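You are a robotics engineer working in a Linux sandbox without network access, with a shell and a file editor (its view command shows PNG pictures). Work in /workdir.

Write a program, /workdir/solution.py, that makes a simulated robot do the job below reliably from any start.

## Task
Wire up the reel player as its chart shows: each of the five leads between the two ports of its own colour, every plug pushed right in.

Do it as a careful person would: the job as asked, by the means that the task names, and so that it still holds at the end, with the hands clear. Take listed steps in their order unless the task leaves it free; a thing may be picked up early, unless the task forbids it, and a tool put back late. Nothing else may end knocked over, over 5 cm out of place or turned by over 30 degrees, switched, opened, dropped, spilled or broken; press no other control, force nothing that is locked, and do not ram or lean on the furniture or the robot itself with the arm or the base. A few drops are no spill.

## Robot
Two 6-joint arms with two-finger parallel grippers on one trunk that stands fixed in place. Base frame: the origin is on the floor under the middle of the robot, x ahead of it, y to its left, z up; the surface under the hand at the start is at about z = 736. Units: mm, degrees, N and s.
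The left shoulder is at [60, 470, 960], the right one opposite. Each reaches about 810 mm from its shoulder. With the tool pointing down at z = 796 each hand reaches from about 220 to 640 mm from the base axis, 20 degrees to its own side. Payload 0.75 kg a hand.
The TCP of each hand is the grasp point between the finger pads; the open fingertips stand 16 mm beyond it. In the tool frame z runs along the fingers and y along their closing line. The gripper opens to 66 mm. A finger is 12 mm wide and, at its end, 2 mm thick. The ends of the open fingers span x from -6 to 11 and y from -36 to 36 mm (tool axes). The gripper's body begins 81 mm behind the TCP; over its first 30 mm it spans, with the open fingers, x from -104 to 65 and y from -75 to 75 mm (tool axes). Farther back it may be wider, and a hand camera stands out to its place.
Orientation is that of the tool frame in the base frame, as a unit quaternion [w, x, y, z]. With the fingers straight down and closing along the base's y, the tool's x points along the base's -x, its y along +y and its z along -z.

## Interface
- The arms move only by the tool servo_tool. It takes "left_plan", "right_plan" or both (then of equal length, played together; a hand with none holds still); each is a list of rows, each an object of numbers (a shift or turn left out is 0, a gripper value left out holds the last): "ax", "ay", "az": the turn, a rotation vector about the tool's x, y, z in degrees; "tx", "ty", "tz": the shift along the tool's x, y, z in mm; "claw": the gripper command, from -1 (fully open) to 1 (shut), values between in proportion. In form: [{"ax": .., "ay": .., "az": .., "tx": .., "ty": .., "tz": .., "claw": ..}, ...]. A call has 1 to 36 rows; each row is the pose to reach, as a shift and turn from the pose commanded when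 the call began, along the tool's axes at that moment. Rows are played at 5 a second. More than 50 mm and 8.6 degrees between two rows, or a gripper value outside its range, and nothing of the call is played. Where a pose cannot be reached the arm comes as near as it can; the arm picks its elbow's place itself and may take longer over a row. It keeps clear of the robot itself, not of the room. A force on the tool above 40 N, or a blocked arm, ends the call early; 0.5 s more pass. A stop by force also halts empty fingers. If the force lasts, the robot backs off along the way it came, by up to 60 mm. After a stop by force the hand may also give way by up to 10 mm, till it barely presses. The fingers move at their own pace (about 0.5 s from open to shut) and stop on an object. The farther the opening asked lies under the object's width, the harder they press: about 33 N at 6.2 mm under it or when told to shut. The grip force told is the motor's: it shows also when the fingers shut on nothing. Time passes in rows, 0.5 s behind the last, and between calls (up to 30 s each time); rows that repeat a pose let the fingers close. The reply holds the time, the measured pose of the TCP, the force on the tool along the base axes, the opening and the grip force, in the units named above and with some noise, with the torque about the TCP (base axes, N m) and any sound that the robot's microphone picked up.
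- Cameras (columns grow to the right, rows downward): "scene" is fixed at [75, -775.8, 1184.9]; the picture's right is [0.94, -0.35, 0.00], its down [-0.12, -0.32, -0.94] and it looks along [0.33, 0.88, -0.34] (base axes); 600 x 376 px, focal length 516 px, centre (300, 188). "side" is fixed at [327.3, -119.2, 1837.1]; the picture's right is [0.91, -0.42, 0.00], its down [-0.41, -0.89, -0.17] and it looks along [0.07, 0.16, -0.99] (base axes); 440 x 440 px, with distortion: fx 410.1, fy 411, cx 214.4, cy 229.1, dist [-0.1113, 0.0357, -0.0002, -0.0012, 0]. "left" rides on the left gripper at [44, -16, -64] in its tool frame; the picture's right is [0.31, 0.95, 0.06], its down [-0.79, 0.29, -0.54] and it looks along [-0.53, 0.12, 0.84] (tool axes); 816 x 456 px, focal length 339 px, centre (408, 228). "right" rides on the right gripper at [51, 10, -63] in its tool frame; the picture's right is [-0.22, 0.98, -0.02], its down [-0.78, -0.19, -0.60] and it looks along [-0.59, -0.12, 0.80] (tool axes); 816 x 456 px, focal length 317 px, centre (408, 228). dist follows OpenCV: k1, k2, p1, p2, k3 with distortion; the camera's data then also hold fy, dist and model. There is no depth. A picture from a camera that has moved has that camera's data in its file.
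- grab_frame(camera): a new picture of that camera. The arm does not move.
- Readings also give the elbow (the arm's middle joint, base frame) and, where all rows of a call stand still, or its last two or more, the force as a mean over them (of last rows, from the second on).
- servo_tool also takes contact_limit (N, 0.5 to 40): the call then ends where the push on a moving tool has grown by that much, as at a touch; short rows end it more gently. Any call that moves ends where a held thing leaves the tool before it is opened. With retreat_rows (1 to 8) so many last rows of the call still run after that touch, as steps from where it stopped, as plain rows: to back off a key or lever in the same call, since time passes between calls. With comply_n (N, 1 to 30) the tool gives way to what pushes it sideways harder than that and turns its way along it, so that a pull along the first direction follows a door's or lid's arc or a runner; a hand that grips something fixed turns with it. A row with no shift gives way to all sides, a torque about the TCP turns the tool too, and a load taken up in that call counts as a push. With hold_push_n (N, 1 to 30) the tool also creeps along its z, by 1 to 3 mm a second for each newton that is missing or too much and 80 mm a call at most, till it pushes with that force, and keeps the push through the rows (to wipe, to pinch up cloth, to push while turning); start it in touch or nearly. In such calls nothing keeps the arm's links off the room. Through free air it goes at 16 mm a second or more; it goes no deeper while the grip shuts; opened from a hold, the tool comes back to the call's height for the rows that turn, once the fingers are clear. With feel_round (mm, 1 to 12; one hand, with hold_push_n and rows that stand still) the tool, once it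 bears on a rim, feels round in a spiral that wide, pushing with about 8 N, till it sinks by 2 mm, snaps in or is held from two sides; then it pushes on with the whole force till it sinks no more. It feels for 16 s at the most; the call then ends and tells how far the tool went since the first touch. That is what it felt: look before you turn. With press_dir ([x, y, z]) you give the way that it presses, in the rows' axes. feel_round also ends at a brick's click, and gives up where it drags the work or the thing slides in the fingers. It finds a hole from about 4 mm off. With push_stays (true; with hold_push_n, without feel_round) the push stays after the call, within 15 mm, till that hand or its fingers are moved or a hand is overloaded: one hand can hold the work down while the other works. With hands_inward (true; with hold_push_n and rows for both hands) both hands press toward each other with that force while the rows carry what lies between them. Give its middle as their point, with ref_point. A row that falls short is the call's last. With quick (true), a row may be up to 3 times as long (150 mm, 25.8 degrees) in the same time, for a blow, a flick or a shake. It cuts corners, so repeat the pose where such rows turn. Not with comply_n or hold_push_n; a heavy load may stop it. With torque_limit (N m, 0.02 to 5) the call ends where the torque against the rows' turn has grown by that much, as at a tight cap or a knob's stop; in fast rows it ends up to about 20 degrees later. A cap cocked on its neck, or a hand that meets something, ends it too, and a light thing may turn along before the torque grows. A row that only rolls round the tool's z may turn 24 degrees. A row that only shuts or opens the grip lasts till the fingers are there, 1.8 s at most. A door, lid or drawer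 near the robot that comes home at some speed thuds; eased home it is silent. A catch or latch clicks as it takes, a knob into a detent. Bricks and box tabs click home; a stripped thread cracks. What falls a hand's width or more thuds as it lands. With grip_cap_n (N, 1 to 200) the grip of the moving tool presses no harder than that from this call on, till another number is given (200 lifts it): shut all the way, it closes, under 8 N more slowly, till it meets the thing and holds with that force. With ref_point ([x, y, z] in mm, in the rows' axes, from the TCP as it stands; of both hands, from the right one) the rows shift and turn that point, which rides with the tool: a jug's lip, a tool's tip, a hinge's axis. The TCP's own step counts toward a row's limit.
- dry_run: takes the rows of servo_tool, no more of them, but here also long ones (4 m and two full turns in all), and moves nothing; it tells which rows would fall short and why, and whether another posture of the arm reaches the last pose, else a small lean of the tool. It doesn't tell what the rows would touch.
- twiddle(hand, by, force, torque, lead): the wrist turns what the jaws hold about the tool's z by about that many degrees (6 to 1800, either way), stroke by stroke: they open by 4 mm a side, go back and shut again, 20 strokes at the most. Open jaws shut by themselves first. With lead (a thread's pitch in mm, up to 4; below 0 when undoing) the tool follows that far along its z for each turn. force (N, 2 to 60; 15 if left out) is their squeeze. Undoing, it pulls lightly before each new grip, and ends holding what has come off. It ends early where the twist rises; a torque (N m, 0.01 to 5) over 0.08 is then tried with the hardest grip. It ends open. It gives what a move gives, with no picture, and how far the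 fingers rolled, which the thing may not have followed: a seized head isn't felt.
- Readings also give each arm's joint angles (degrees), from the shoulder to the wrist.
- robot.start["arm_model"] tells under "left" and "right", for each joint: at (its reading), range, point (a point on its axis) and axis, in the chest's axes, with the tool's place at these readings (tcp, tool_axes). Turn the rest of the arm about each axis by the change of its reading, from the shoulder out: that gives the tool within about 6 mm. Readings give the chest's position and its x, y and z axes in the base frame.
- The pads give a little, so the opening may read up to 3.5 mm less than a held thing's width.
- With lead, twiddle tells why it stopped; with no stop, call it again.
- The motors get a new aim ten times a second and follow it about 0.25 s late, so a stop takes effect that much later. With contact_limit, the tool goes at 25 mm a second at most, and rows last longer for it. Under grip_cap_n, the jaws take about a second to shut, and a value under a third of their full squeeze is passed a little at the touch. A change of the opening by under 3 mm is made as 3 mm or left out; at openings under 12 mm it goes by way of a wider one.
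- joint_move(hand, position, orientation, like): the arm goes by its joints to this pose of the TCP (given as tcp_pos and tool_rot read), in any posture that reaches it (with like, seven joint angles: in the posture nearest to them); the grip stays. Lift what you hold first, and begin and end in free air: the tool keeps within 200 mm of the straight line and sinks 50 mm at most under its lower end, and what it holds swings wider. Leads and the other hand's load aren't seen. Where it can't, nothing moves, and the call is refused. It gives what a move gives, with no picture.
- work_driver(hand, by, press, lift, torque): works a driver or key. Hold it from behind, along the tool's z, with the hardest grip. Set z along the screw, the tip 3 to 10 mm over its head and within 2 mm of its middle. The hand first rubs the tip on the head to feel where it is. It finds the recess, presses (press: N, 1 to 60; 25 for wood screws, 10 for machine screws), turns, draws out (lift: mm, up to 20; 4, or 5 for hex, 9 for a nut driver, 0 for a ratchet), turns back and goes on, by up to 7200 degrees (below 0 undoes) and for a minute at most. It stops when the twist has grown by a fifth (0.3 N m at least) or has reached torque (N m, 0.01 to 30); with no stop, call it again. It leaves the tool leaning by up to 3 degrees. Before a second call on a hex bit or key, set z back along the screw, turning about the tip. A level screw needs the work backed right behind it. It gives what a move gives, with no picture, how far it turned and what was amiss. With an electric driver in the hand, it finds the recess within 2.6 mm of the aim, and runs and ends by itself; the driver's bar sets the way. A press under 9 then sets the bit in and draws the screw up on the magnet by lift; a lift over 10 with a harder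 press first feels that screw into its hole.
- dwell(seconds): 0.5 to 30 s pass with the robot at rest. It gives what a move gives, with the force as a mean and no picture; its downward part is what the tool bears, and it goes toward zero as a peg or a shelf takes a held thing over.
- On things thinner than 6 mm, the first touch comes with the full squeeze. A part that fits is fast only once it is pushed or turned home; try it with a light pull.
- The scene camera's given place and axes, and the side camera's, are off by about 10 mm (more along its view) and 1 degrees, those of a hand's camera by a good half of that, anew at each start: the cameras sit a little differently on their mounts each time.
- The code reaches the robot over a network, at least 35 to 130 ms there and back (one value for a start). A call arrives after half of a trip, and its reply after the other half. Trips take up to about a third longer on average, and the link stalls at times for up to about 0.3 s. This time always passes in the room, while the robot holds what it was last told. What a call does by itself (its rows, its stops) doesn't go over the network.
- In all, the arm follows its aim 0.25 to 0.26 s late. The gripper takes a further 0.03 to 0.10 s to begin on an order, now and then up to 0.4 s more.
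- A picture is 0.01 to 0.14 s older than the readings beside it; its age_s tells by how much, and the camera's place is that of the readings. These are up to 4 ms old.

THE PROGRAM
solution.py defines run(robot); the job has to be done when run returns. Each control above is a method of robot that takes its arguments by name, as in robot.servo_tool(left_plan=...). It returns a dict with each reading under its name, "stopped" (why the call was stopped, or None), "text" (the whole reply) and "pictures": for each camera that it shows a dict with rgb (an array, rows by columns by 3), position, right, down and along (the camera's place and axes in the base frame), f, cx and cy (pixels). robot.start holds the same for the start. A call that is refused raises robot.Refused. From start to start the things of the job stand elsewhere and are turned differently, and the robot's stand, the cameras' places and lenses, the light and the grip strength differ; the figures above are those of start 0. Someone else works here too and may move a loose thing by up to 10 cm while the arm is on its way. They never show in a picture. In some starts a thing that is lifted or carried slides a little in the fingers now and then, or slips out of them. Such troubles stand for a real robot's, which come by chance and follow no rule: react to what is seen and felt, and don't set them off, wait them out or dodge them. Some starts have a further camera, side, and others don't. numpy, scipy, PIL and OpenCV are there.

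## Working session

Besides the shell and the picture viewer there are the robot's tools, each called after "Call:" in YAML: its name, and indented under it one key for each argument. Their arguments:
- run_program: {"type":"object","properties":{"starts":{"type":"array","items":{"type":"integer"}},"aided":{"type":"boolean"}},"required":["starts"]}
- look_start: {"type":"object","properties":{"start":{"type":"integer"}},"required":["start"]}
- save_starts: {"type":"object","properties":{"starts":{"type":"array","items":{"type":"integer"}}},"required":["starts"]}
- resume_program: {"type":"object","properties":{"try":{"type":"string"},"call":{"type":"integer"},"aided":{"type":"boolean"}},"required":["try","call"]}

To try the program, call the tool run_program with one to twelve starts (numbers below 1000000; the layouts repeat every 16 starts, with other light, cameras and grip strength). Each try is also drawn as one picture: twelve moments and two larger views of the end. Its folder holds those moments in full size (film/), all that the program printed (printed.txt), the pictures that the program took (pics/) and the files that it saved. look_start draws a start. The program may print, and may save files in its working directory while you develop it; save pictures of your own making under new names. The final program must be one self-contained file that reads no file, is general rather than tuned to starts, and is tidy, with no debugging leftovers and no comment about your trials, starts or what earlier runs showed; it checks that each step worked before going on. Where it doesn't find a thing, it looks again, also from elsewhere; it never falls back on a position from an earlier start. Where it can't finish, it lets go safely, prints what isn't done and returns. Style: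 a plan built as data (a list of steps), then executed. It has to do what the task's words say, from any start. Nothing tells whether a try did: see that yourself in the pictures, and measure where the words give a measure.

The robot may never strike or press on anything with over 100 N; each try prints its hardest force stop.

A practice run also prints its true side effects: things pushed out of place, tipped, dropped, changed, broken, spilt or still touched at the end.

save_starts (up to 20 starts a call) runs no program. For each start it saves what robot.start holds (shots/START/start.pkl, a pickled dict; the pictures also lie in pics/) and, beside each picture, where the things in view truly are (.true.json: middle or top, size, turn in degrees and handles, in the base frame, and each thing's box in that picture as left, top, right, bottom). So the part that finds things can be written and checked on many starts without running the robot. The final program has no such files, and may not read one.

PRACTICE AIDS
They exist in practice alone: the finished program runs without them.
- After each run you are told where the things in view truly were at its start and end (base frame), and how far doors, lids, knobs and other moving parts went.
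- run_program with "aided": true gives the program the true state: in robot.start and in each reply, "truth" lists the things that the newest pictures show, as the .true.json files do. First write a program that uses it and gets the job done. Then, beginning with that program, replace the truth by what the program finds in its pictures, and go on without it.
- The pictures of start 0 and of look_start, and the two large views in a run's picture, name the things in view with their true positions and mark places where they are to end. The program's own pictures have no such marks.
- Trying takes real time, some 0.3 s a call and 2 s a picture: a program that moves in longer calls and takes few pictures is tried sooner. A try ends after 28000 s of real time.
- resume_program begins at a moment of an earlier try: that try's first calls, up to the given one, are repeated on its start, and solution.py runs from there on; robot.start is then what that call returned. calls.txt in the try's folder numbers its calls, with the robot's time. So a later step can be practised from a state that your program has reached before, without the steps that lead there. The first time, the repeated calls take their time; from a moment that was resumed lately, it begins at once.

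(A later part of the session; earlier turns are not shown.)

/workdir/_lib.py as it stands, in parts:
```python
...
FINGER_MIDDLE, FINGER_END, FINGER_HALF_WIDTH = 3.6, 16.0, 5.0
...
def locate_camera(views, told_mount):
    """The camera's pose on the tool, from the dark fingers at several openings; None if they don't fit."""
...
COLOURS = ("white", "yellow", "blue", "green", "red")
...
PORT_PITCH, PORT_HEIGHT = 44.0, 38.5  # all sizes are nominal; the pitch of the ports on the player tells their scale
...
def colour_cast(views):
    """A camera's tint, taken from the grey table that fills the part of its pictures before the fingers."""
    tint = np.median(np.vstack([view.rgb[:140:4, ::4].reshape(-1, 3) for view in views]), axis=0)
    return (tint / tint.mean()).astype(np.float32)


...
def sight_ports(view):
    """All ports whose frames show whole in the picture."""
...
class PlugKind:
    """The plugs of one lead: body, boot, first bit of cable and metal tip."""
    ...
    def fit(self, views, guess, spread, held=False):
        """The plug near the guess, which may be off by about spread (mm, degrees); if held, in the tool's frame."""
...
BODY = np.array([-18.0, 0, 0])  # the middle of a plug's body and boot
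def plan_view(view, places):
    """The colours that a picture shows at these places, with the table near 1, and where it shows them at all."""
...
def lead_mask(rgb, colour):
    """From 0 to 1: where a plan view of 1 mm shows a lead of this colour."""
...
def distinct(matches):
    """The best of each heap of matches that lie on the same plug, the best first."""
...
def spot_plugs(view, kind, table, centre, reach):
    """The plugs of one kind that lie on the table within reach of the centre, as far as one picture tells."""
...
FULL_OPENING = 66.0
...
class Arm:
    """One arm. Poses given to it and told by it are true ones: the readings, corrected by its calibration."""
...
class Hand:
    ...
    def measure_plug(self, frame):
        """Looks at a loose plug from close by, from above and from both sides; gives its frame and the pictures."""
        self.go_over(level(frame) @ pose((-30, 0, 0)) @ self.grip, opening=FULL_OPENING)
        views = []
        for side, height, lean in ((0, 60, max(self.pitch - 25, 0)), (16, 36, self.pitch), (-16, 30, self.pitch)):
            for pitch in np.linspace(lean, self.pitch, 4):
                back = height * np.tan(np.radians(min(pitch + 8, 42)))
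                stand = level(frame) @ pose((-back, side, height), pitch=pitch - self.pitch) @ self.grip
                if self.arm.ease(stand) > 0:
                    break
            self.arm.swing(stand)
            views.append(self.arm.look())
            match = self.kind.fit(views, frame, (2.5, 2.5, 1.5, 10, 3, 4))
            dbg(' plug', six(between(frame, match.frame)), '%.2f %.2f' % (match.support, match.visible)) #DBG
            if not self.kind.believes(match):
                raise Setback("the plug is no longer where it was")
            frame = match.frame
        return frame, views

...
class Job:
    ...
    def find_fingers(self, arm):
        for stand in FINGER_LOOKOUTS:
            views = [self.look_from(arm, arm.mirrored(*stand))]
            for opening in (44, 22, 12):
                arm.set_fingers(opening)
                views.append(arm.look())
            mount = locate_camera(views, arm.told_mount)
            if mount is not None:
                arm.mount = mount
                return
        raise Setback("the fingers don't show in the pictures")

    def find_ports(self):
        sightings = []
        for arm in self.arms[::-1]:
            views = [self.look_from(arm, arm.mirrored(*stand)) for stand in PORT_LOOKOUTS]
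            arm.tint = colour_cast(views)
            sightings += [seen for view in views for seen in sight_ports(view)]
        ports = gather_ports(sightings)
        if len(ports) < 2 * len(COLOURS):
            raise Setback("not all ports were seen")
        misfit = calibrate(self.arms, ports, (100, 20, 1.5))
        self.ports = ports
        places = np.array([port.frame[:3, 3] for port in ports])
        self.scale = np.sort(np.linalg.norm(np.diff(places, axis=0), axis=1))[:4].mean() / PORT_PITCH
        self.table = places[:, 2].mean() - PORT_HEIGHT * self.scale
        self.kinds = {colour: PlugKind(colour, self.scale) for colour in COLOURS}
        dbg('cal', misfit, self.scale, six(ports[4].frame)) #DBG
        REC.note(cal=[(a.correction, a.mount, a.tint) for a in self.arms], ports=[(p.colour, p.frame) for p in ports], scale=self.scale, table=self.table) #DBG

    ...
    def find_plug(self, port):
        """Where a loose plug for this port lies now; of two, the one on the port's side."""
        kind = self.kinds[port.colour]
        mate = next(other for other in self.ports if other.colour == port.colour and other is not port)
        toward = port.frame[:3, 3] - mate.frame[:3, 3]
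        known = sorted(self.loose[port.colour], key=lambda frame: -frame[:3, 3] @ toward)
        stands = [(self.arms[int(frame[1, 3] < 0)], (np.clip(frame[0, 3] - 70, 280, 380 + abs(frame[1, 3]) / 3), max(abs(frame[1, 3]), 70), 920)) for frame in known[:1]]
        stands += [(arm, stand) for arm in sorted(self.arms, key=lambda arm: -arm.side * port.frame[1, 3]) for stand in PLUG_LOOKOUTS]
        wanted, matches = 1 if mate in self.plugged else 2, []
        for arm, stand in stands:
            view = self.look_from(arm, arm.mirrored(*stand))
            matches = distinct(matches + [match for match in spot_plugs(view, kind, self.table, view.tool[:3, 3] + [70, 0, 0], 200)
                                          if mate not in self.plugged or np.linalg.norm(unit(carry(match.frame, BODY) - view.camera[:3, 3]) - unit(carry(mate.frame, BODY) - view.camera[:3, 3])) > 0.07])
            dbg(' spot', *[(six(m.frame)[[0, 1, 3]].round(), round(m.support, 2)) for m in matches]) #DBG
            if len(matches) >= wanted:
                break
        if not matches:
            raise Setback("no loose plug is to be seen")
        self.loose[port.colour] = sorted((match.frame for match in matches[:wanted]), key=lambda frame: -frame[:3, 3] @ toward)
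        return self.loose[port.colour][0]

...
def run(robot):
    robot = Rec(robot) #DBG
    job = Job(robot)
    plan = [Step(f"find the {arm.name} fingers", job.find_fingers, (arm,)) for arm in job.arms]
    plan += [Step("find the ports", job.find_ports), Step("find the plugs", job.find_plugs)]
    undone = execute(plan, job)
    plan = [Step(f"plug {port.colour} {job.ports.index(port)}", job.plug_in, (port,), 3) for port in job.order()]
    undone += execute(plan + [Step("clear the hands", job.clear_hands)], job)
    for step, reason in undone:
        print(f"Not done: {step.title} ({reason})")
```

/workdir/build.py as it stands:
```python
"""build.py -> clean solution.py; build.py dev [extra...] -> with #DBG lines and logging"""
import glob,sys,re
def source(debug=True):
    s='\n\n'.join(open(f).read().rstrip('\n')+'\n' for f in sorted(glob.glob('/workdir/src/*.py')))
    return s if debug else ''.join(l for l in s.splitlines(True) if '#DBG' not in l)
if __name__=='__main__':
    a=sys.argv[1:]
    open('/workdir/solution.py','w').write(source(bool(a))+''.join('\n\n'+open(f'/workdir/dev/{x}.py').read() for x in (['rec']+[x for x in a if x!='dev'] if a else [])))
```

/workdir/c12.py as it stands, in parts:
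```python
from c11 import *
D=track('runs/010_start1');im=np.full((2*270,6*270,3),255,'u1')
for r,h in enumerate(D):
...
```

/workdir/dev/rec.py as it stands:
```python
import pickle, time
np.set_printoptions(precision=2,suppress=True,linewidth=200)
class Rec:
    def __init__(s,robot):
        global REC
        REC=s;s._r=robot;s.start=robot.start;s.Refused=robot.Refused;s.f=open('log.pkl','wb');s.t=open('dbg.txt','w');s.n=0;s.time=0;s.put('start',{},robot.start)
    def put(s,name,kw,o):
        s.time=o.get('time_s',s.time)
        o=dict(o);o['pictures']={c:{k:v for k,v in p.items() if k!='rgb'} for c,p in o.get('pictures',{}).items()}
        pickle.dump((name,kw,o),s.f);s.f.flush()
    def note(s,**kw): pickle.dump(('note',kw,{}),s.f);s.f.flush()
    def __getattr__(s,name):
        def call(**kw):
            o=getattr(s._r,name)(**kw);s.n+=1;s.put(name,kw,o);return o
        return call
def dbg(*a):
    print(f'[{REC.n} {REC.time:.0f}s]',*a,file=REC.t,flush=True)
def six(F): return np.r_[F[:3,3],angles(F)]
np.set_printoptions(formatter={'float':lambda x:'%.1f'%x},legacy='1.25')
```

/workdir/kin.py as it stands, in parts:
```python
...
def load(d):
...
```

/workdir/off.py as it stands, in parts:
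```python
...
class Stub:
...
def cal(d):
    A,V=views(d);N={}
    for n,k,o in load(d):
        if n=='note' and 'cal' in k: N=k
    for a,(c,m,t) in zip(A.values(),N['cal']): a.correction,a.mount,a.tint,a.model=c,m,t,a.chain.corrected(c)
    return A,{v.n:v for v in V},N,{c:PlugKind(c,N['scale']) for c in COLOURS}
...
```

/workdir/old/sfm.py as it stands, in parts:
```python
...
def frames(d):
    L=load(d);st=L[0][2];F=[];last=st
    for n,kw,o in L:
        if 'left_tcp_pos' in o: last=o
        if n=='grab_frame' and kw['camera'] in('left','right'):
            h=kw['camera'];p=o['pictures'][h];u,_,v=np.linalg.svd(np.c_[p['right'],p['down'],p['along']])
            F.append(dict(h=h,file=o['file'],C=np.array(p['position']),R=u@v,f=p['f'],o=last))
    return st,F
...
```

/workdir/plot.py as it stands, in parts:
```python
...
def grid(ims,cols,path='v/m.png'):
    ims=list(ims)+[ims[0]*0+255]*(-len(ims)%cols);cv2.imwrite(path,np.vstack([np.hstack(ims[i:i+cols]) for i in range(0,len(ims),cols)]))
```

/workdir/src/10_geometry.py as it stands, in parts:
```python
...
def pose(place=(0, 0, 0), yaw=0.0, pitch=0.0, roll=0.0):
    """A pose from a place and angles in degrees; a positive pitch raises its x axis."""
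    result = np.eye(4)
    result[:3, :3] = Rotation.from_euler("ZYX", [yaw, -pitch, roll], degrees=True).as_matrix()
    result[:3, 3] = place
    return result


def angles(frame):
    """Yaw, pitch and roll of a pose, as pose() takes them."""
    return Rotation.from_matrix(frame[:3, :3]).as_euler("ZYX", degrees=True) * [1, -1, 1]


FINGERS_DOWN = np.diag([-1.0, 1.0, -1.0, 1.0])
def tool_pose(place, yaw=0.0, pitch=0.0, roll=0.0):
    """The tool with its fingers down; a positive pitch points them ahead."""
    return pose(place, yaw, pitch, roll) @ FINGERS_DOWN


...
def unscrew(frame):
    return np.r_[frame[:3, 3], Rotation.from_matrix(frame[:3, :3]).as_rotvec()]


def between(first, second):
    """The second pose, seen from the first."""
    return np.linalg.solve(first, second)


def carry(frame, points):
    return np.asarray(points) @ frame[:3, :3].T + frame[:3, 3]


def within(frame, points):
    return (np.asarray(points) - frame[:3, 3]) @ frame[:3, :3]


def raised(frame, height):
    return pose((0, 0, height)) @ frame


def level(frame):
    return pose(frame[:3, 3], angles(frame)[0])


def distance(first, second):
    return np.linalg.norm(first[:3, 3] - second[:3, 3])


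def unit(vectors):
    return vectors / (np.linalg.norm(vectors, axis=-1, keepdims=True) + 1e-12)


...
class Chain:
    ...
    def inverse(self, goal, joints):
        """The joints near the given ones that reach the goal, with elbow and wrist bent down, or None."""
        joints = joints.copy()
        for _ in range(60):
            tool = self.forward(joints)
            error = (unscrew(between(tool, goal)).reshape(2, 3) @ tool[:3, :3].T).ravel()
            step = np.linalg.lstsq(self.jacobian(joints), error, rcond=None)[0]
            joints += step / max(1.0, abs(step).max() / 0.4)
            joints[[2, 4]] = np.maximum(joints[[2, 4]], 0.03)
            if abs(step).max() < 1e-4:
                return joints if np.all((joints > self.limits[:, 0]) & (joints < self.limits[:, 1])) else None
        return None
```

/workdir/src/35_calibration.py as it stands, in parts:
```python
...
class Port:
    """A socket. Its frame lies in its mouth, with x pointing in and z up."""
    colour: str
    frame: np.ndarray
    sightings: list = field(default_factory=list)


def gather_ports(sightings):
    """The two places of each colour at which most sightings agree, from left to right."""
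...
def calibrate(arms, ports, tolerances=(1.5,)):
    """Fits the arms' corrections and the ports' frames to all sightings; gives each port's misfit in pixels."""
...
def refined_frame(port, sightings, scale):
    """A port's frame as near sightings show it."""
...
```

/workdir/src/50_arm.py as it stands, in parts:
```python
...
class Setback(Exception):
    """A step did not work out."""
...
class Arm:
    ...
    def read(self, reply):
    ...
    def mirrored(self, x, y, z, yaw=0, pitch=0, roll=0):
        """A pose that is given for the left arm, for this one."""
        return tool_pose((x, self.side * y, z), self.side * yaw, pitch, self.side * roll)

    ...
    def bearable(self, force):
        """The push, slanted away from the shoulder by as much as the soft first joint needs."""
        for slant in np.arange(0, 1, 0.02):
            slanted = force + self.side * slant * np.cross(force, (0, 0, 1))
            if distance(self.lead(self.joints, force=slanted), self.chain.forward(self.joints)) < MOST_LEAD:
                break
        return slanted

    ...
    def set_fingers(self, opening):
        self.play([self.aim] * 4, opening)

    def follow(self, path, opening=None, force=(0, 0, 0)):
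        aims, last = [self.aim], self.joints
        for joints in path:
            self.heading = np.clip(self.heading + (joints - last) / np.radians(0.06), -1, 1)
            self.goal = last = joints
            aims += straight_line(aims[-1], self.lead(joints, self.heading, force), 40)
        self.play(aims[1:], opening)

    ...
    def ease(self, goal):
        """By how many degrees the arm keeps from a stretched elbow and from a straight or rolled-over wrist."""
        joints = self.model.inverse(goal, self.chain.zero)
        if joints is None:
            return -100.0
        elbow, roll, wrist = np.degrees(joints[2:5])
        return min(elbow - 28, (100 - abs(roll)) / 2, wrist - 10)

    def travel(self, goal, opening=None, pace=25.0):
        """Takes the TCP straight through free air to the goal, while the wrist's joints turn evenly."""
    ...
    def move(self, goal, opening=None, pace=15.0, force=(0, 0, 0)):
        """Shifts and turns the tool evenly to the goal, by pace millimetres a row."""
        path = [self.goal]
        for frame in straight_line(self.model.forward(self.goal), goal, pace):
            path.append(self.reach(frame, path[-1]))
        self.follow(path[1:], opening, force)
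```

View /workdir/v/m.png

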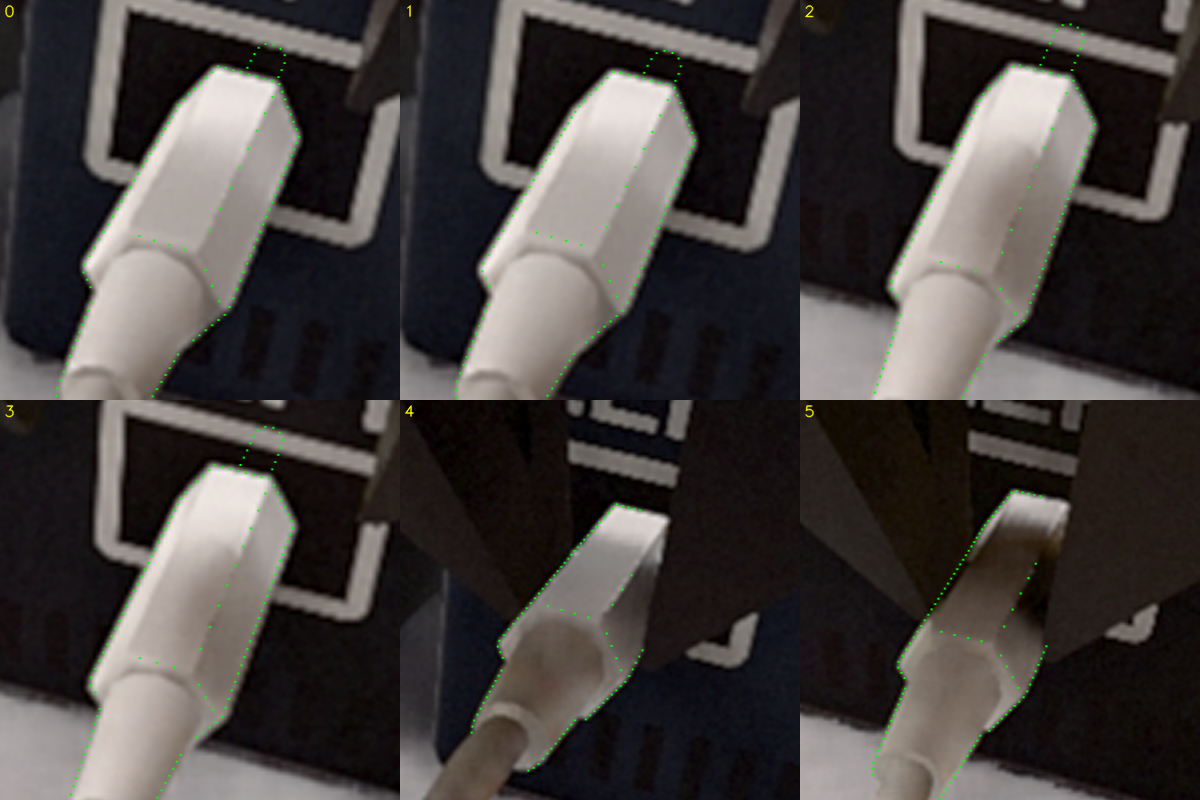

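```bash
cd /workdir && cat > src/55_bench.py <<'E'
# ---------------------------------------------------------------- the bench

DEVICE_HEIGHT, DEVICE_DEPTH, END_DEVICE_HALF_WIDTH = 74.0, 110.0, 38.0
FINGERTIP = np.array([FINGER_MIDDLE, 0, FINGER_END])
FINGER_SECTIONS = np.array([(-81, 22, 4, 40), (-30, 20, 4, 22), (16, 5, 0, 2)])  # z, half width, inner and outer y
FINGER_ROOM = 7.0  # between a plug and each open finger


def lattice(*marks):
    return np.stack(np.meshgrid(*marks, indexing="ij"), axis=-1)


def hand_points(arm, opening):
    """Points on the fingers, the camera and the near end of the gripper's body, in the tool frame."""
    depths = np.linspace(-81, 16, 30)
    half, inner, outer = (np.interp(depths, FINGER_SECTIONS[:, 0], sizes) for sizes in FINGER_SECTIONS.T[1:])
    finger = np.array([lattice(np.linspace(-x, x, 5), np.linspace(near, far, 4), [z])
                       for x, near, far, z in zip(half, inner, outer, depths)]) + [FINGER_MIDDLE, opening / 2, 0]
    camera = arm.mount[:3, 3] + lattice(*[np.linspace(-12, 12, 4)] * 3)
    body = lattice(np.linspace(-104, 65, 18), np.linspace(-75, 75, 16), [-81])
    return np.vstack([part.reshape(-1, 3) for part in (finger, finger * [1, -1, 1], camera, body)])


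class Bench:
    """The table with the row of devices. The row's frame lies on the table, in the line of their fronts."""

    def __init__(self, ports):
        places = np.array([port.frame[:3, 3] for port in ports])
        self.ports = ports
        self.scale = np.sort(np.linalg.norm(np.diff(places, axis=0), axis=1))[:4].mean() / PORT_PITCH
        self.row = raised(pose(places.mean(axis=0), angles(ports[0].frame)[0]), -PORT_HEIGHT * self.scale)
        self.table = self.row[2, 3]
        self.left, self.right = within(self.row, places[[0, -1]])[:, 1]
        self.kinds = {colour: PlugKind(colour, self.scale) for colour in COLOURS}

    def mate(self, port):
        return next(other for other in self.ports if other.colour == port.colour and other is not port)

    def blocks(self, but):
        """Opposite corners, in the row's frame, of the devices and of the plugs that stick out of them."""
        end = END_DEVICE_HALF_WIDTH * self.scale
        yield (0, self.right - end, -50), (DEVICE_DEPTH, self.left + end, DEVICE_HEIGHT * self.scale)
        for port in self.ports:
            if port.taken and port is not but:
                for part in self.kinds[port.colour].parts[:3]:
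                    corners = within(self.row, carry(port.frame, part))
                    yield corners.min(axis=0) - [0, 0, 100], corners.max(axis=0)

    def clearance(self, points, but=None):
        """How far the points keep from the devices, and from the plugs in all ports but one."""
        points = within(self.row, points)
        return min(np.maximum(low - points, points - high).max(axis=-1).min() for low, high in self.blocks(but))

    def may_lie_at(self, frame):
        place = carry(frame, BODY)
        x, y, _ = within(self.row, place)
        return x < 80 and self.right - 190 < y < self.left + 130 and self.clearance([place + [0, 0, 55]]) > 0

    def loose_plugs(self, view, colour):
        """The plugs of this colour that the picture shows lying on the table."""
        def sight_line(frame):
            return unit(within(view.camera, carry(frame, BODY)))

        ray = view.tool[:3, :3] @ [-0.3, 0, 1]
        centre = view.camera[:3, 3] + ray * (self.table - view.camera[2, 3]) / ray[2]
        seated = [sight_line(port.frame) for port in self.ports if port.taken and port.colour == colour]
        return [match for match in spot_plugs(view, self.kinds[colour], self.table, centre, 210)
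                if self.may_lie_at(match.frame)
                and all(np.linalg.norm(sight_line(match.frame) - line) > 0.06 for line in seated)]

    def shadow(self, port, frame):
        """From 0 to 1: how much the cable out of this port hangs over a plug that lies in this frame."""
        x, y, _ = within(port.frame, carry(frame, BODY))
        return np.exp(-(y / 30) ** 2) * np.clip((x + 190) / 120, 0, 1)

    def free_spots(self, views, colour, near):
        """Frames in which to lay a plug down, facing the row: first those clear of other leads and near a place."""
        places = carry(self.row, lattice(np.arange(-220, -40), np.arange(self.right - 40, self.left + 40), [2.0]))[:, :, 0]
        clutter = np.full(places.shape[:2], 0.3)
        for view in views:
            rgb, shown = plan_view(view, places)
            leads = np.any([lead_mask(rgb, other) > 0.6 for other in COLOURS if other != colour], axis=0)
            clutter[shown & ~leads] = 0
        clutter = ndimage.gaussian_filter(clutter, (16, 14))
        lying = pose((16, 0, self.kinds[colour].height / 2 - 2))
        rated = []
        for place, cluttered in zip(*(grid[40:-30:20, 30:-30:15].reshape(-1, *grid.shape[2:]) for grid in (places, clutter))):
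            spot = pose(place, angles(self.row)[0]) @ lying
            shade = sum(self.shadow(port, spot) for port in self.ports if port.taken)
            rated.append((30 * cluttered + shade + distance(spot, near) / 250, spot))
        return [spot for _, spot in sorted(rated, key=lambda pair: pair[0])]
E
cat > src/60_handling.py <<'E'
# ---------------------------------------------------------------- handling a plug

CRUISE = 105.0  # height of the fingertips over the table on the way,
CARRY = 66.0  # and with a plug between them
BODY_GRIPS, BOOT_GRIPS = (-13, -17, -21), (-7, -34, -46)  # places along a plug
ENTERED = 2.5  # a tip this deep is past the lead-in of the port
ENTRY_PUSH, FIRM_PUSH, MOST_PUSH = 12.0, 24.0, 33.0
POKES = ((0, 0), (0, 0), (0, -1.5), (0, 1.5), (1.5, 0), (-1.5, 0), (0, -3), (0, 3))


@dataclass
class Grip:
    """One way to hold a plug: with which hand, at what pitch of the fingers, and where along the plug."""
    hand: "Hand"
    kind: PlugKind
    pitch: float
    along: float

    @property
    def opening(self):
        return self.kind.width + 2 * FINGER_ROOM

    def tool(self, frame):
        """The tool's pose with the fingertips level with the underside of a plug that lies in this frame."""
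        height = FINGER_HALF_WIDTH * abs(np.sin(np.radians(self.pitch))) - self.kind.height / 2
        return level(frame @ pose((self.along, 0, 0))) @ tool_pose((0, 0, height), pitch=self.pitch) @ pose(-FINGERTIP)

    def comfort(self, *frames, but=None):
        return min(self.hand.comfort(self.tool(frame), self.opening, but) for frame in frames)

    def merit(self, *frames, but=None):
        lever = abs(frames[-1][1, 3] - self.hand.arm.chain.points[0, 1])
        comfort = self.comfort(*frames, but=but)
        return min(comfort, 3 * comfort - 8, 15) - abs(self.pitch - 33) / 4 - abs(self.along + 13) / 2 - lever / 50


class Hand:
    """An arm at work on the bench."""

    def __init__(self, arm, bench):
        self.arm, self.bench = arm, bench
        self.grip = None
        self.held = None  # the plug in the tool's frame

    def clearance(self, tool, opening, but=None):
        return self.bench.clearance(carry(tool, hand_points(self.arm, opening)), but)

    def comfort(self, tool, opening, but=None):
        """Below zero, the pose is out of reach or too close to a device or a plug."""
        return min(self.arm.ease(tool), 4 * (self.clearance(tool, opening, but) - 1))

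    def no_lower_than(self, tool, height):
        return raised(tool, max(0, self.bench.table + height - carry(tool, FINGERTIP)[2]))

    def rise(self, height=CRUISE):
        if distance(self.no_lower_than(self.arm.tool, height), self.arm.tool) > 8:
            self.arm.move(self.no_lower_than(self.arm.tool, height))

    def go(self, tool):
        """Takes the empty hand there; on a long way it keeps above everything."""
        if distance(self.arm.tool, tool) > 90 or np.linalg.norm(unscrew(between(self.arm.tool, tool))[3:]) > 0.6:
            self.rise()
            if distance(self.no_lower_than(tool, CRUISE), tool) > 8:
                self.arm.travel(self.no_lower_than(tool, CRUISE), FULL_OPENING)
        self.arm.travel(tool, FULL_OPENING)

    def stand(self, frame, pitch, height, side=0):
        """A pose that shows the frame's origin just short of the fingertips, as near to this pitch and height as may be."""
        for lift, lean in sorted(itertools.product((0, 20, 40), range(-40, 41, 5)), key=lambda pair: pair[0] + abs(pair[1])):
            back = (height + lift) * np.tan(np.radians(min(pitch + lean + 8, 42)))
            tool = level(frame) @ tool_pose((-back, side, height + lift), pitch=pitch + lean) @ pose(-FINGERTIP)
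            if pitch + lean <= 55 and self.arm.ease(tool) > 0 and self.clearance(tool, FULL_OPENING) > 7:
                return tool
        return None

    def look_at(self, frame, pitch, height, side=0):
        tool = self.stand(frame, pitch, height, side)
        if tool is None:
            raise Setback("there is no place to look from")
        self.go(tool)
        return self.arm.look()

    def look_at_port(self, port, pitch):
        """Near pictures of a port, and its sightings in them; a plug that sticks in it hides it."""
        views = [self.look_at(port.frame @ pose((-8, 0, 0)), pitch, 28, side) for side in (16, -16)]
        return views, [seen for view in views for seen in sight_ports(view) if distance(pose(seen.place), port.frame) < 15]

    def measure_port(self, port, pitch):
        """The port's frame as this hand sees it when it is turned as for plugging."""
        _, sightings = self.look_at_port(port, pitch)
        frame = refined_frame(port, sightings, self.bench.scale) if sightings else port.frame
        dbg(' port', len(sightings), within(port.frame, frame[:3, 3])) #DBG
        return frame

    def measure_plug(self, kind, frame, pitch):
        """A loose plug's frame, seen from close by from above and from both sides; None if it isn't there."""
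        views = []
        for lean, height, side in ((min(pitch, 10), 64, 0), (pitch, 52, 20), (pitch, 52, -20)):
            views.append(self.look_at(frame @ kind.middle, lean, height, side))
            match = kind.fit(views, frame, (3, 3, 2, 12, 5, 5))
            dbg(' plug', six(between(frame, match.frame)), '%.2f %.2f' % (match.support, match.visible)) #DBG
            if match.support > 0.45:
                frame = match.frame
        dbg(' lies', six(between(self.bench.row, frame))) #DBG
        REC.note(plug=(kind.colour, frame)) #DBG
        return frame if match.support > 0.52 else None

    def take(self, grip, frame):
        """Lowers the open fingers over a plug and shuts them."""
        arm, kind, goal = self.arm, grip.kind, grip.tool(frame)
        self.grip = grip
        arm.travel(self.no_lower_than(raised(goal, 20), 56), grip.opening)
        arm.move(raised(goal, 8), pace=8)
        arm.move(goal, pace=2.5)
        match = kind.fit([arm.look()], frame, (1.0, 1.0, 0.5, 10, 2, 2))
        dbg(' astride', carry(arm.tool, FINGERTIP) - carry(goal, FINGERTIP), arm.force.round(), six(between(frame, match.frame)), '%.2f' % match.support) #DBG
        frame = match.frame if match.support > 0.6 else frame
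        if carry(arm.tool, FINGERTIP)[2] > carry(goal, FINGERTIP)[2] + 6:
            raise Setback("something keeps the fingers from the plug")
        arm.set_fingers(0)
        lying = grip.tool(np.eye(4)) @ between(arm.tool, frame)
        self.held = between(grip.tool(np.eye(4)), pose(lying[:3, 3] * [1, 0, 1], *angles(lying) * [0, 1, kind.round]))
        dbg(' shut', arm.opening, '%.1f' % (arm.opening - kind.width), six(grip.tool(np.eye(4)) @ self.held)) #DBG
        if not self.holds_something():
            raise Setback("the fingers shut on nothing")

    def holds_something(self):
        return self.held is not None and self.arm.opening > 1.5

    def lift(self):
        """Draws the held plug away from the devices, and from under their plugs, and lifts it."""
        ends = carry(between(self.bench.row, self.arm.tool @ self.held), [(self.grip.kind.tip, 0, 0), (-40, 0, 0)])
        back = np.clip(ends[:, 0].max() + 50, 0, 130)
        self.arm.move(raised(self.arm.tool, 8), pace=4)
        self.arm.move(pose(self.bench.row[:3, :3] @ [-back, 0, 6]) @ self.arm.tool, pace=7)
        self.rise(CARRY)

    def carry_over(self, tool):
        self.arm.travel(self.no_lower_than(tool, CARRY), pace=10)

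    def measure_hold(self):
        """Sees how the plug sits in the fingers now."""
        kind, view = self.grip.kind, self.arm.look()
        if abs(self.arm.opening + 1.2 - kind.width) > 2.5:
            raise Setback("the fingers don't hold the plug's body alone")
        roll = 12 if kind.round else 2
        near = kind.fit([view], self.held, (1.0, 0.3, 0.8, roll, 3, 0.7), held=True)
        far = kind.fit([view], self.held, (5, 0.3, 3, roll, 10, 0.7), held=True)
        match = far if far.support > near.support + 0.08 else near
        dbg(' held', six(self.grip.tool(np.eye(4)) @ match.frame), '%.2f %.2f' % (near.support, far.support)) #DBG
        if match.support > 0.45:
            self.held = match.frame
        REC.note(held=(kind.colour, self.held)) #DBG

    def holding(self, frame):
        """The tool's pose that brings the held plug into this frame; a round one may stay rolled."""
        roll = angles(self.grip.tool(np.eye(4)) @ self.held)[2] if self.grip.kind.round else 0
        return frame @ pose(roll=roll) @ np.linalg.inv(self.held)

    def tip(self, socket):
        """Where the end of the held plug is in the port's frame."""
        return within(socket, carry(self.arm.tool @ self.held, (self.grip.kind.tip, 0, 0)))

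    def bring_tip(self, socket, depth, across, pace=2.5, push=0.0):
        goal = self.holding(socket @ pose((depth - self.grip.kind.tip, *across)))
        self.arm.move(goal, pace=pace, force=self.arm.bearable(push * socket[:3, 0]))
        if depth > -4: dbg('   ', push, self.tip(socket), angles(between(socket, self.arm.tool @ self.held))[:2], (self.arm.force @ socket[:3, :3]).round().astype(int), 'click' * self.arm.clicked) #DBG
        return self.tip(socket)[0]

    def enter(self, socket, across):
        """Sets the tip into the port's mouth, and pushes till it has slid down the lead-in."""
        self.bring_tip(socket, -11, across, pace=5)
        self.measure_hold()
        if self.comfort(self.holding(socket), self.arm.opening) < -4:
            raise Setback("the plug sits badly in the fingers")
        self.bring_tip(socket, -7, across)
        depth, push = self.bring_tip(socket, 1.0, across, pace=1.5), 0.0
        while depth < ENTERED and push < ENTRY_PUSH and np.linalg.norm(self.tip(socket)[1:] - across) < 3.5:
            push += 2
            depth = self.bring_tip(socket, depth + 1.5, across, push=push)
        if depth < ENTERED:
            self.bring_tip(socket, depth, self.tip(socket)[1:])

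    def press(self, socket):
        """Pushes along the port's axis, harder where the plug sticks; tells whether it went right in."""
        depth, *across = self.tip(socket)
        push, length = 5.0, self.grip.kind.tip
        while not self.arm.clicked and push < MOST_PUSH and depth < length + 3:
            before, depth = depth, self.bring_tip(socket, depth + 2, across, push=push)
            if push >= FIRM_PUSH and length - 0.3 < depth < before + 0.2:
                break
            push += 3 if depth < before + 0.8 else 1
        for _ in range(3 if self.arm.clicked else 0):
            before, depth = depth, self.bring_tip(socket, depth + 1.5, across, push=push - 3)
            if depth < before + 0.3:
                break
        dbg(' PRESS', self.grip.kind.colour, self.arm.name, self.grip.pitch, 'push', push, self.tip(socket) - [length, 0, 0], self.arm.clicked) #DBG
        self.bring_tip(socket, depth, across)

    def insert(self, socket):
        """Puts the held plug into the port as far as it goes."""
        self.arm.clicked = False
        for across in POKES:
            try:
                if self.tip(socket)[0] < ENTERED:
                    self.enter(socket, across)
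                if self.tip(socket)[0] >= ENTERED:
                    return self.press(socket)
            except Stopped as stop:
                dbg(' STOPPED', stop, self.tip(socket), self.arm.clicked) #DBG
                if self.arm.clicked:
                    return
        raise Setback("the plug does not go into the port")

    def let_go(self):
        """Opens the fingers a little and lifts them clear."""
        self.arm.heading = np.zeros(6)
        self.arm.follow([self.arm.joints] * 2)
        self.arm.set_fingers(self.grip.opening)
        self.held = self.grip = None
        self.arm.move(pose((-4, 0, 26)) @ self.arm.tool, pace=6)

    def lay_down(self, spot):
        goal = self.grip.tool(spot)
        self.carry_over(goal)
        self.arm.move(raised(goal, 10), pace=8)
        self.arm.move(raised(goal, 1), pace=3)
        self.let_go()
        self.rise()
E
cat > src/70_job.py <<'E'
# ---------------------------------------------------------------- the job

# Poses of the left hand, mirrored for the right one: x, y, z, yaw, pitch, roll.
PARKED = (330, 330, 1000)
FINGER_LOOKOUTS = ((340, 150, 830), (320, 60, 850), (330, 240, 850))
PORT_LOOKOUTS = (
    (350, 260, 930, 10, 15, 0), (380, 250, 890, -30, 25, -15), (370, 170, 900, 25, 35, 15),
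    (400, 110, 880, 20, 40, -20), (370, 130, 960, -5, 5, 0), (400, 60, 880, -30, 35, 15),
    (400, 0, 880, -10, 45, 0), (420, 120, 850, 0, 45, 0), (420, 270, 860, 10, 25, 10))
# Looks at the table: how far before the row, how far along it from its right end, yaw, height.
SURVEY = tuple((120, part, 0, 190) for part in (0.9, 0.63, 0.37, 0.08))
SEARCH = SURVEY + tuple((out, part, yaw, 160) for out, yaw in ((60, 25), (170, -25)) for part in np.linspace(0, 0.9, 5))


class Job:
    def __init__(self, robot):
        self.arms = [Arm(robot, name) for name in ("left", "right")]
        self.hands, self.bench = [], None
        self.loose = {colour: [] for colour in COLOURS}  # where plugs were last seen lying
        self.mirages = []  # where a closer look showed no plug
        self.table_views = []

    def clear_hands(self, but=None):
        for arm in self.arms:
            if arm is not but and distance(arm.tool, arm.mirrored(*PARKED)) > 30:
                for hand in self.hands:
                    if hand.arm is arm:
                        hand.rise()
                arm.travel(arm.mirrored(*PARKED), FULL_OPENING)

    def use(self, hand):
        self.clear_hands(but=hand.arm)
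        return hand

    def look_from(self, arm, stand):
        self.clear_hands(but=arm)
        arm.travel(arm.mirrored(*stand), FULL_OPENING)
        return arm.look()

    def find_fingers(self, arm):
        for stand in FINGER_LOOKOUTS:
            views = [self.look_from(arm, stand)]
            for opening in (44, 22, 12):
                arm.set_fingers(opening)
                views.append(arm.look())
            mount = locate_camera(views, arm.told_mount)
            if mount is not None:
                arm.mount = mount
                return
        raise Setback("the fingers don't show in the pictures")

    def find_ports(self):
        sightings = []
        for arm in self.arms[::-1]:
            views = [self.look_from(arm, stand) for stand in PORT_LOOKOUTS]
            arm.tint = colour_cast(views)
            sightings += [seen for view in views for seen in sight_ports(view)]
        ports = gather_ports(sightings)
        if len(ports) < 2 * len(COLOURS):
            raise Setback("not all ports were seen")
        misfit = calibrate(self.arms, ports, (100, 20, 1.5))
        self.bench = Bench(ports)
        self.hands = [Hand(arm, self.bench) for arm in self.arms]
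        dbg('cal', misfit, [len(p.sightings) for p in ports], self.bench.scale, six(ports[4].frame)) #DBG
        REC.note(cal=[(a.correction, a.mount, a.tint) for a in self.arms], ports=[(p.colour, p.frame) for p in ports], scale=self.bench.scale) #DBG

    def look_over(self, place, yaw=0, height=190):
        """A picture of the table round a place, by the hand on that side."""
        hand = self.use(self.hands[int(place[1] < 0)])
        view = hand.look_at(pose(place, angles(self.bench.row)[0] + yaw), 5, height)
        self.table_views.append(view)
        return view

    def table_place(self, out, part):
        return carry(self.bench.row, (-out, self.bench.right + part * (self.bench.left - self.bench.right), 0))

    def find_plugs(self):
        views = [self.look_over(self.table_place(out, part), *how) for out, part, *how in SURVEY]
        for colour in COLOURS:
            matches = distinct([match for view in views for match in self.bench.loose_plugs(view, colour)])
            self.loose[colour] = [match.frame for match in matches[:2]]
            dbg(colour, brief(self.bench, matches)) #DBG

    def nearest_first(self, frames, port):
        """Plugs of one lead, first the one that lies on this port's side."""
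        toward = port.frame[:3, 3] - self.bench.mate(port).frame[:3, 3]
        return sorted(frames, key=lambda frame: -frame[:3, 3] @ toward)

    def find_plug(self, port):
        """Where the loose plug for this port lies now."""
        expected = (self.nearest_first(self.loose[port.colour], port) or [port.frame @ pose((-100, 0, -35))])[0]
        looks = [(self.table_place(out, part), *how) for out, part, *how in SEARCH]
        looks = [(carry(expected, BODY),)] + sorted(looks, key=lambda look: distance(pose(look[0]), expected))
        wanted, matches, self.table_views = 1 if self.bench.mate(port).taken else 2, [], []
        for look in looks:
            try:
                view = self.look_over(*look)
            except Setback:
                continue
            matches = distinct(matches + self.bench.loose_plugs(view, port.colour))
            dbg(' spot', brief(self.bench, matches)) #DBG
            trusted = [match for match in matches if all(distance(match.frame, frame) > 8 for frame in self.mirages)]
            if len(trusted) >= wanted or any(distance(match.frame, expected) < 20 for match in trusted):
                matches = trusted
                break
        if not matches:
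            raise Setback("no loose plug is to be seen")
        matches.sort(key=lambda match: distance(match.frame, expected) / 1000 - match.support)
        self.loose[port.colour] = self.nearest_first([match.frame for match in matches[:wanted]], port)
        return self.loose[port.colour][0]

    def measure_plug(self, grip, frame):
        exact = self.use(grip.hand).measure_plug(grip.kind, frame, grip.pitch)
        if exact is None:
            self.mirages.append(frame)
            raise Setback("the plug is not where it was seen")
        return exact

    def best_grip(self, colour, frames, hands=None, pitches=range(10, 51, 5), places=BODY_GRIPS, but=None):
        grips = (Grip(hand, self.bench.kinds[colour], pitch, along)
                 for hand, pitch, along in itertools.product(hands or self.hands, pitches, places))
        return max(grips, key=lambda grip: grip.merit(*frames, but=but))

    def spot_for(self, grip, port, near):
        """A free place on the table that this grip reaches, if possible one from which the plug can go to its port."""
        spots = [spot for spot in self.bench.free_spots(self.table_views, port.colour, near) if grip.comfort(spot) > 2]
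        for spot in spots[:80]:
            onward = self.best_grip(port.colour, (spot, port.frame), pitches=range(15, 51, 10), places=BODY_GRIPS[:1])
            if onward.comfort(spot, port.frame) > 6:
                return spot
        return min(spots, key=lambda spot: distance(spot, port.frame), default=None)

    def shift_plug(self, frame, port):
        """Lays a plug that is hard to take, or too far from its port, down in a better place."""
        between_them = pose((frame[:3, 3] + carry(port.frame, (-140, 0, -35))) / 2)
        self.look_over(between_them[:3, 3])
        ways = dict(pitches=range(-20, 51, 10), places=BODY_GRIPS[::2] + BOOT_GRIPS)
        grip = self.best_grip(port.colour, [frame], **ways)
        frame = self.measure_plug(grip, frame)
        grip = self.best_grip(port.colour, [frame], [grip.hand], **ways)
        spot = self.spot_for(grip, port, between_them)
        dbg(' RELAY', grip.hand.arm.name, grip.pitch, grip.along, '%.0f' % grip.comfort(frame), None if spot is None else six(between(self.bench.row, spot))) #DBG
        if spot is None or grip.comfort(frame) < -8:
            raise Setback("the plug can't be reached")
        grip.hand.take(grip, frame)
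        grip.hand.lift()
        self.loose[port.colour][0] = spot
        grip.hand.lay_down(spot)

    def plug_in(self, port):
        for _ in range(3):
            frame = self.find_plug(port)
            grip = self.best_grip(port.colour, (frame, port.frame))
            if grip.comfort(frame, port.frame) > 2 and not port.awkward:
                break
            port.awkward = False
            self.shift_plug(frame, port)
        else:
            raise Setback("the plug can't be brought within reach")
        hand = self.use(grip.hand)
        socket = hand.measure_port(port, grip.pitch)
        frame = self.measure_plug(grip, frame)
        grip = self.best_grip(port.colour, (frame, socket), [hand])
        dbg(' grip', hand.arm.name, grip.pitch, grip.along, '%.0f' % grip.comfort(frame, socket)) #DBG
        port.awkward = True
        if grip.comfort(frame, socket) < 0:
            raise Setback("there is no room to take the plug")
        hand.take(grip, frame)
        hand.lift()
        port.awkward = False
        hand.carry_over(hand.holding(socket @ pose((-grip.kind.tip - 25, 0, 0))))
        hand.measure_hold()
        hand.insert(socket)
        port.taken = True
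        del self.loose[port.colour][0]
        hand.let_go()

    def plug_in_port(self, port):
        """A grip for the port, and the frame of the plug that sticks in it or None."""
        grip = self.best_grip(port.colour, [port.frame], but=port)
        kind, hand = grip.kind, self.use(grip.hand)
        views, sightings = hand.look_at_port(port, min(grip.pitch, 25))
        guesses = (port.frame, port.frame @ pose((-kind.tip / 2, 0, 0)), port.frame @ pose(pitch=12) @ pose((-kind.tip, 0, 0)))
        roll = 20 if kind.round else 2
        match = max((kind.fit(views, guess, (2, slack, slack, roll, 3 * slack, 3 * slack))
                     for guess, slack in zip(guesses, (0.4, 0.6, 2.0))), key=lambda match: match.support)
        dbg(' seated', port.colour, len(sightings), six(between(port.frame, match.frame)), '%.2f %.2f' % (match.support, match.visible)) #DBG
        if sightings:
            return grip, None
        if match.support < 0.4:
            raise Setback("neither the port nor a plug in it is to be seen")
        return grip, match.frame

    def connect(self, port):
        """Sees to it that a plug is right in this port."""
        if not port.taken:
            self.plug_in(port)
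        grip, frame = self.plug_in_port(port)
        if frame is None:
            port.taken = False
            raise Setback("the plug has come out")
        if within(port.frame, frame[:3, 3])[0] < -2.2:
            grip.hand.take(grip, frame)
            port.taken = False
            grip.hand.insert(port.frame)
            port.taken = True
            grip.hand.let_go()
            raise Setback("the plug was not right in")

    def recover(self, port=None):
        """Empties the hands: a plug is left in its port if it sticks there, else it is laid on the table."""
        for hand in self.hands:
            with contextlib.suppress(Setback):
                if hand.holds_something():
                    depth, *across = hand.tip(port.frame)
                    port.taken = depth > ENTERED and np.linalg.norm(across) < 5
                    if not port.taken:
                        hand.lift()
                        spot = self.spot_for(hand.grip, port, hand.arm.tool)
                        if spot is not None:
                            self.loose[port.colour][:1] = [spot]
                            hand.lay_down(spot)
            with contextlib.suppress(Setback):
                if hand.grip:
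                    hand.let_go()

    def order(self):
        """The ports in an order in which a plugged lead covers few loose plugs and does not cross itself."""
        plugs = {port: self.nearest_first(self.loose[port.colour], port)[:1] for port in self.bench.ports}

        def hindrance(port):
            shade = sum(self.bench.shadow(port, frame) for other in plugs if other is not port for frame in plugs[other])
            for frame in plugs[port]:
                way = within(port.frame, frame[:3, 3])[1]
                shade += abs(way) / 1000
                for other in plugs.get(self.bench.mate(port), ()):
                    shade += 3 * (0 < within(port.frame, other[:3, 3])[1] / way < 1)
            return shade

        ports = []
        while plugs:
            ports.append(min(plugs, key=hindrance))
            del plugs[ports[-1]]
        return ports


# ---------------------------------------------------------------- the plan


@dataclass
class Step:
    title: str
    action: object
    arguments: tuple = ()
    tries: int = 2


def execute(plan, job):
    """Runs the steps, each again after a setback; gives the reason for each one that is not done."""
    undone = {}
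    for step in plan:
        for _ in range(step.tries):
            dbg('STEP', step.title) #DBG
            if job.bench: REC.note(taken=[p.taken for p in job.bench.ports], loose=job.loose) #DBG
            try:
                step.action(*step.arguments)
                undone.pop(step.title, None)
                break
            except Setback as setback:
                dbg('SETBACK', setback) #DBG
                undone[step.title] = str(setback)
                job.recover(*step.arguments)
    return undone


def run(robot):
    robot = Rec(robot) #DBG
    job = Job(robot)
    plan = [Step(f"steady the {arm.name} arm", arm.rest) for arm in job.arms]
    plan += [Step(f"find the {arm.name} fingers", job.find_fingers, (arm,)) for arm in job.arms]
    plan += [Step("find the ports", job.find_ports), Step("find the plugs", job.find_plugs)]
    undone = execute(plan, job)
    plan = [Step(f"plug {port.colour} {job.bench.ports.index(port)}", job.connect, (port,), 3) for port in job.order() + job.bench.ports]
    undone |= execute(plan + [Step("clear the hands", job.clear_hands)], job)
    for title, reason in undone.items():
        print(f"Not done: {title} ({reason})")
E
python3 - <<'E'
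p='/workdir/src/35_calibration.py';s=open(p).read()
s=s.replace('''    sightings: list = field(default_factory=list)
''','''    sightings: list = field(default_factory=list)
    taken: bool = False  # a plug sticks in it
    awkward: bool = False  # its plug could not be taken where it lies
''');open(p,'w').write(s)
p='/workdir/src/10_geometry.py';s=open(p).read()
s=s.replace('''            if abs(step).max() < 1e-4:
''','''            if abs(step).max() < 1e-4:
                joints[[3, 5]] = (joints[[3, 5]] + np.pi) % (2 * np.pi) - np.pi
''').replace("for _ in range(60):","for _ in range(30):");open(p,'w').write(s)
E
cat >> dev/rec.py <<'E'
def brief(b,ms): return ' '.join('(%.0f %.0f %.0f | %.2f %.2f)'%(*six(between(b.row,m.frame))[[0,1,3]],m.support,m.visible) for m in ms)
E
export OPENBLAS_NUM_THREADS=1; python3 - <<'E'
from off import *
A,V,N,K=cal('runs/010_start1');job=Job(Stub(load('runs/010_start1')[0][2]));job.arms=list(A.values());b=job.bench=Bench([Port(*p) for p in N['ports']]);job.hands=[Hand(a,b) for a in job.arms]
W=[V[n] for n in V if 82<n<=94];t=time.time()
for c in COLOURS: job.loose[c]=[m.frame for m in distinct([m for v in W for m in b.loose_plugs(v,c)])];print(c,[within(b.row,f[:3,3]).round(1) for f in job.loose[c]])
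print(time.time()-t,[b.ports.index(p) for p in job.order()]);job.table_views=W
for p in b.ports:
    t=time.time();f=job.nearest_first(job.loose[p.colour],p)[0];g=job.best_grip(p.colour,(f,p.frame));print(g.hand.arm.name,g.pitch,g.along,round(g.comfort(f,p.frame)),round(time.time()-t,2),[np.r_[carry(between(p.frame,s),FINGERTIP),angles(s@FINGERS_DOWN)[1]].round() for s in [g.hand.stand(p.frame@pose((-8,0,0)),g.pitch,28,16)]])
t=time.time();print(within(b.row,job.spot_for(g,p,f)[:3,3]),time.time()-t)
for out,part,yaw,h in SEARCH:
    P=job.table_place(out,part);s=job.hands[int(P[1]<0)].stand(pose(P,7+yaw),5,h);print(None if s is None else (s[:3,3].round(),angles(s@FINGERS_DOWN)[1].round()),end=' ')
E
python3 build.py dev
```

```text
white [array([-104.5,  150. ,    4.8]), array([-97. , 221.9,   4.7])]
yellow [array([-32.3, 268.2,   4.8]), array([-20. , 340.4,   4.7])]
blue [array([-76.3, -38.3,   3.9]), array([-105. ,   28.4,    3.5])]
green [array([-106.3, -278.9,    6.2]), array([ -70.3, -342. ,    5.2])]
red [array([ -94.4, -104.1,    4.5]), array([-122.1, -167.6,    4.4])]
7.480791091918945 [4, 2, 3, 7, 6, 5, 8, 9, 1, 0]
left 15 -13 17 0.35 [array([-20.,  16.,  28.,  15.])]
left 10 -17 18 0.35 [array([-17.,  16.,  28.,  10.])]
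left 30 -13 19 0.34 [array([-30.,  16.,  28.,  30.])]
left 15 -13 16 0.35 [array([-20.,  16.,  28.,  15.])]
left 35 -13 29 0.23 [array([-33.,  16.,  28.,  35.])]
right 20 -21 2 0.33 [array([-26.,  16.,  28.,  25.])]
right 35 -13 26 0.3 [array([-33.,  16.,  28.,  35.])]
right 25 -13 20 0.34 [array([-26.,  16.,  28.,  25.])]
right 15 -13 13 0.37 [array([-20.,  16.,  28.,  15.])]
right 20 -13 19 0.35 [array([-23.,  16.,  28.,  20.])]
[-124.   -168.75    5.28] 1.2200031280517578
(array([332., 282., 944.]), np.float64(5.0)) (array([351., 102., 944.]), np.float64(5.0)) (array([370., -71., 944.]), np.float64(5.0)) (array([ 391., -265.,  944.]), np.float64(5.0)) (array([ 468., -325.,  914.]), np.float64(5.0)) (array([ 452., -175.,  914.]), np.float64(5.0)) (array([436., -25., 914.]), np.float64(5.0)) (array([419., 125., 914.]), np.float64(5.0)) (array([403., 275., 914.]), np.float64(5.0)) (array([ 355., -307.,  914.]), np.float64(5.0)) (array([ 339., -157.,  914.]), np.float64(5.0)) (array([323.,  -7., 914.]), np.float64(5.0)) (array([306., 143., 914.]), np.float64(5.0)) (array([290., 293., 914.]), np.float64(5.0)) 
```

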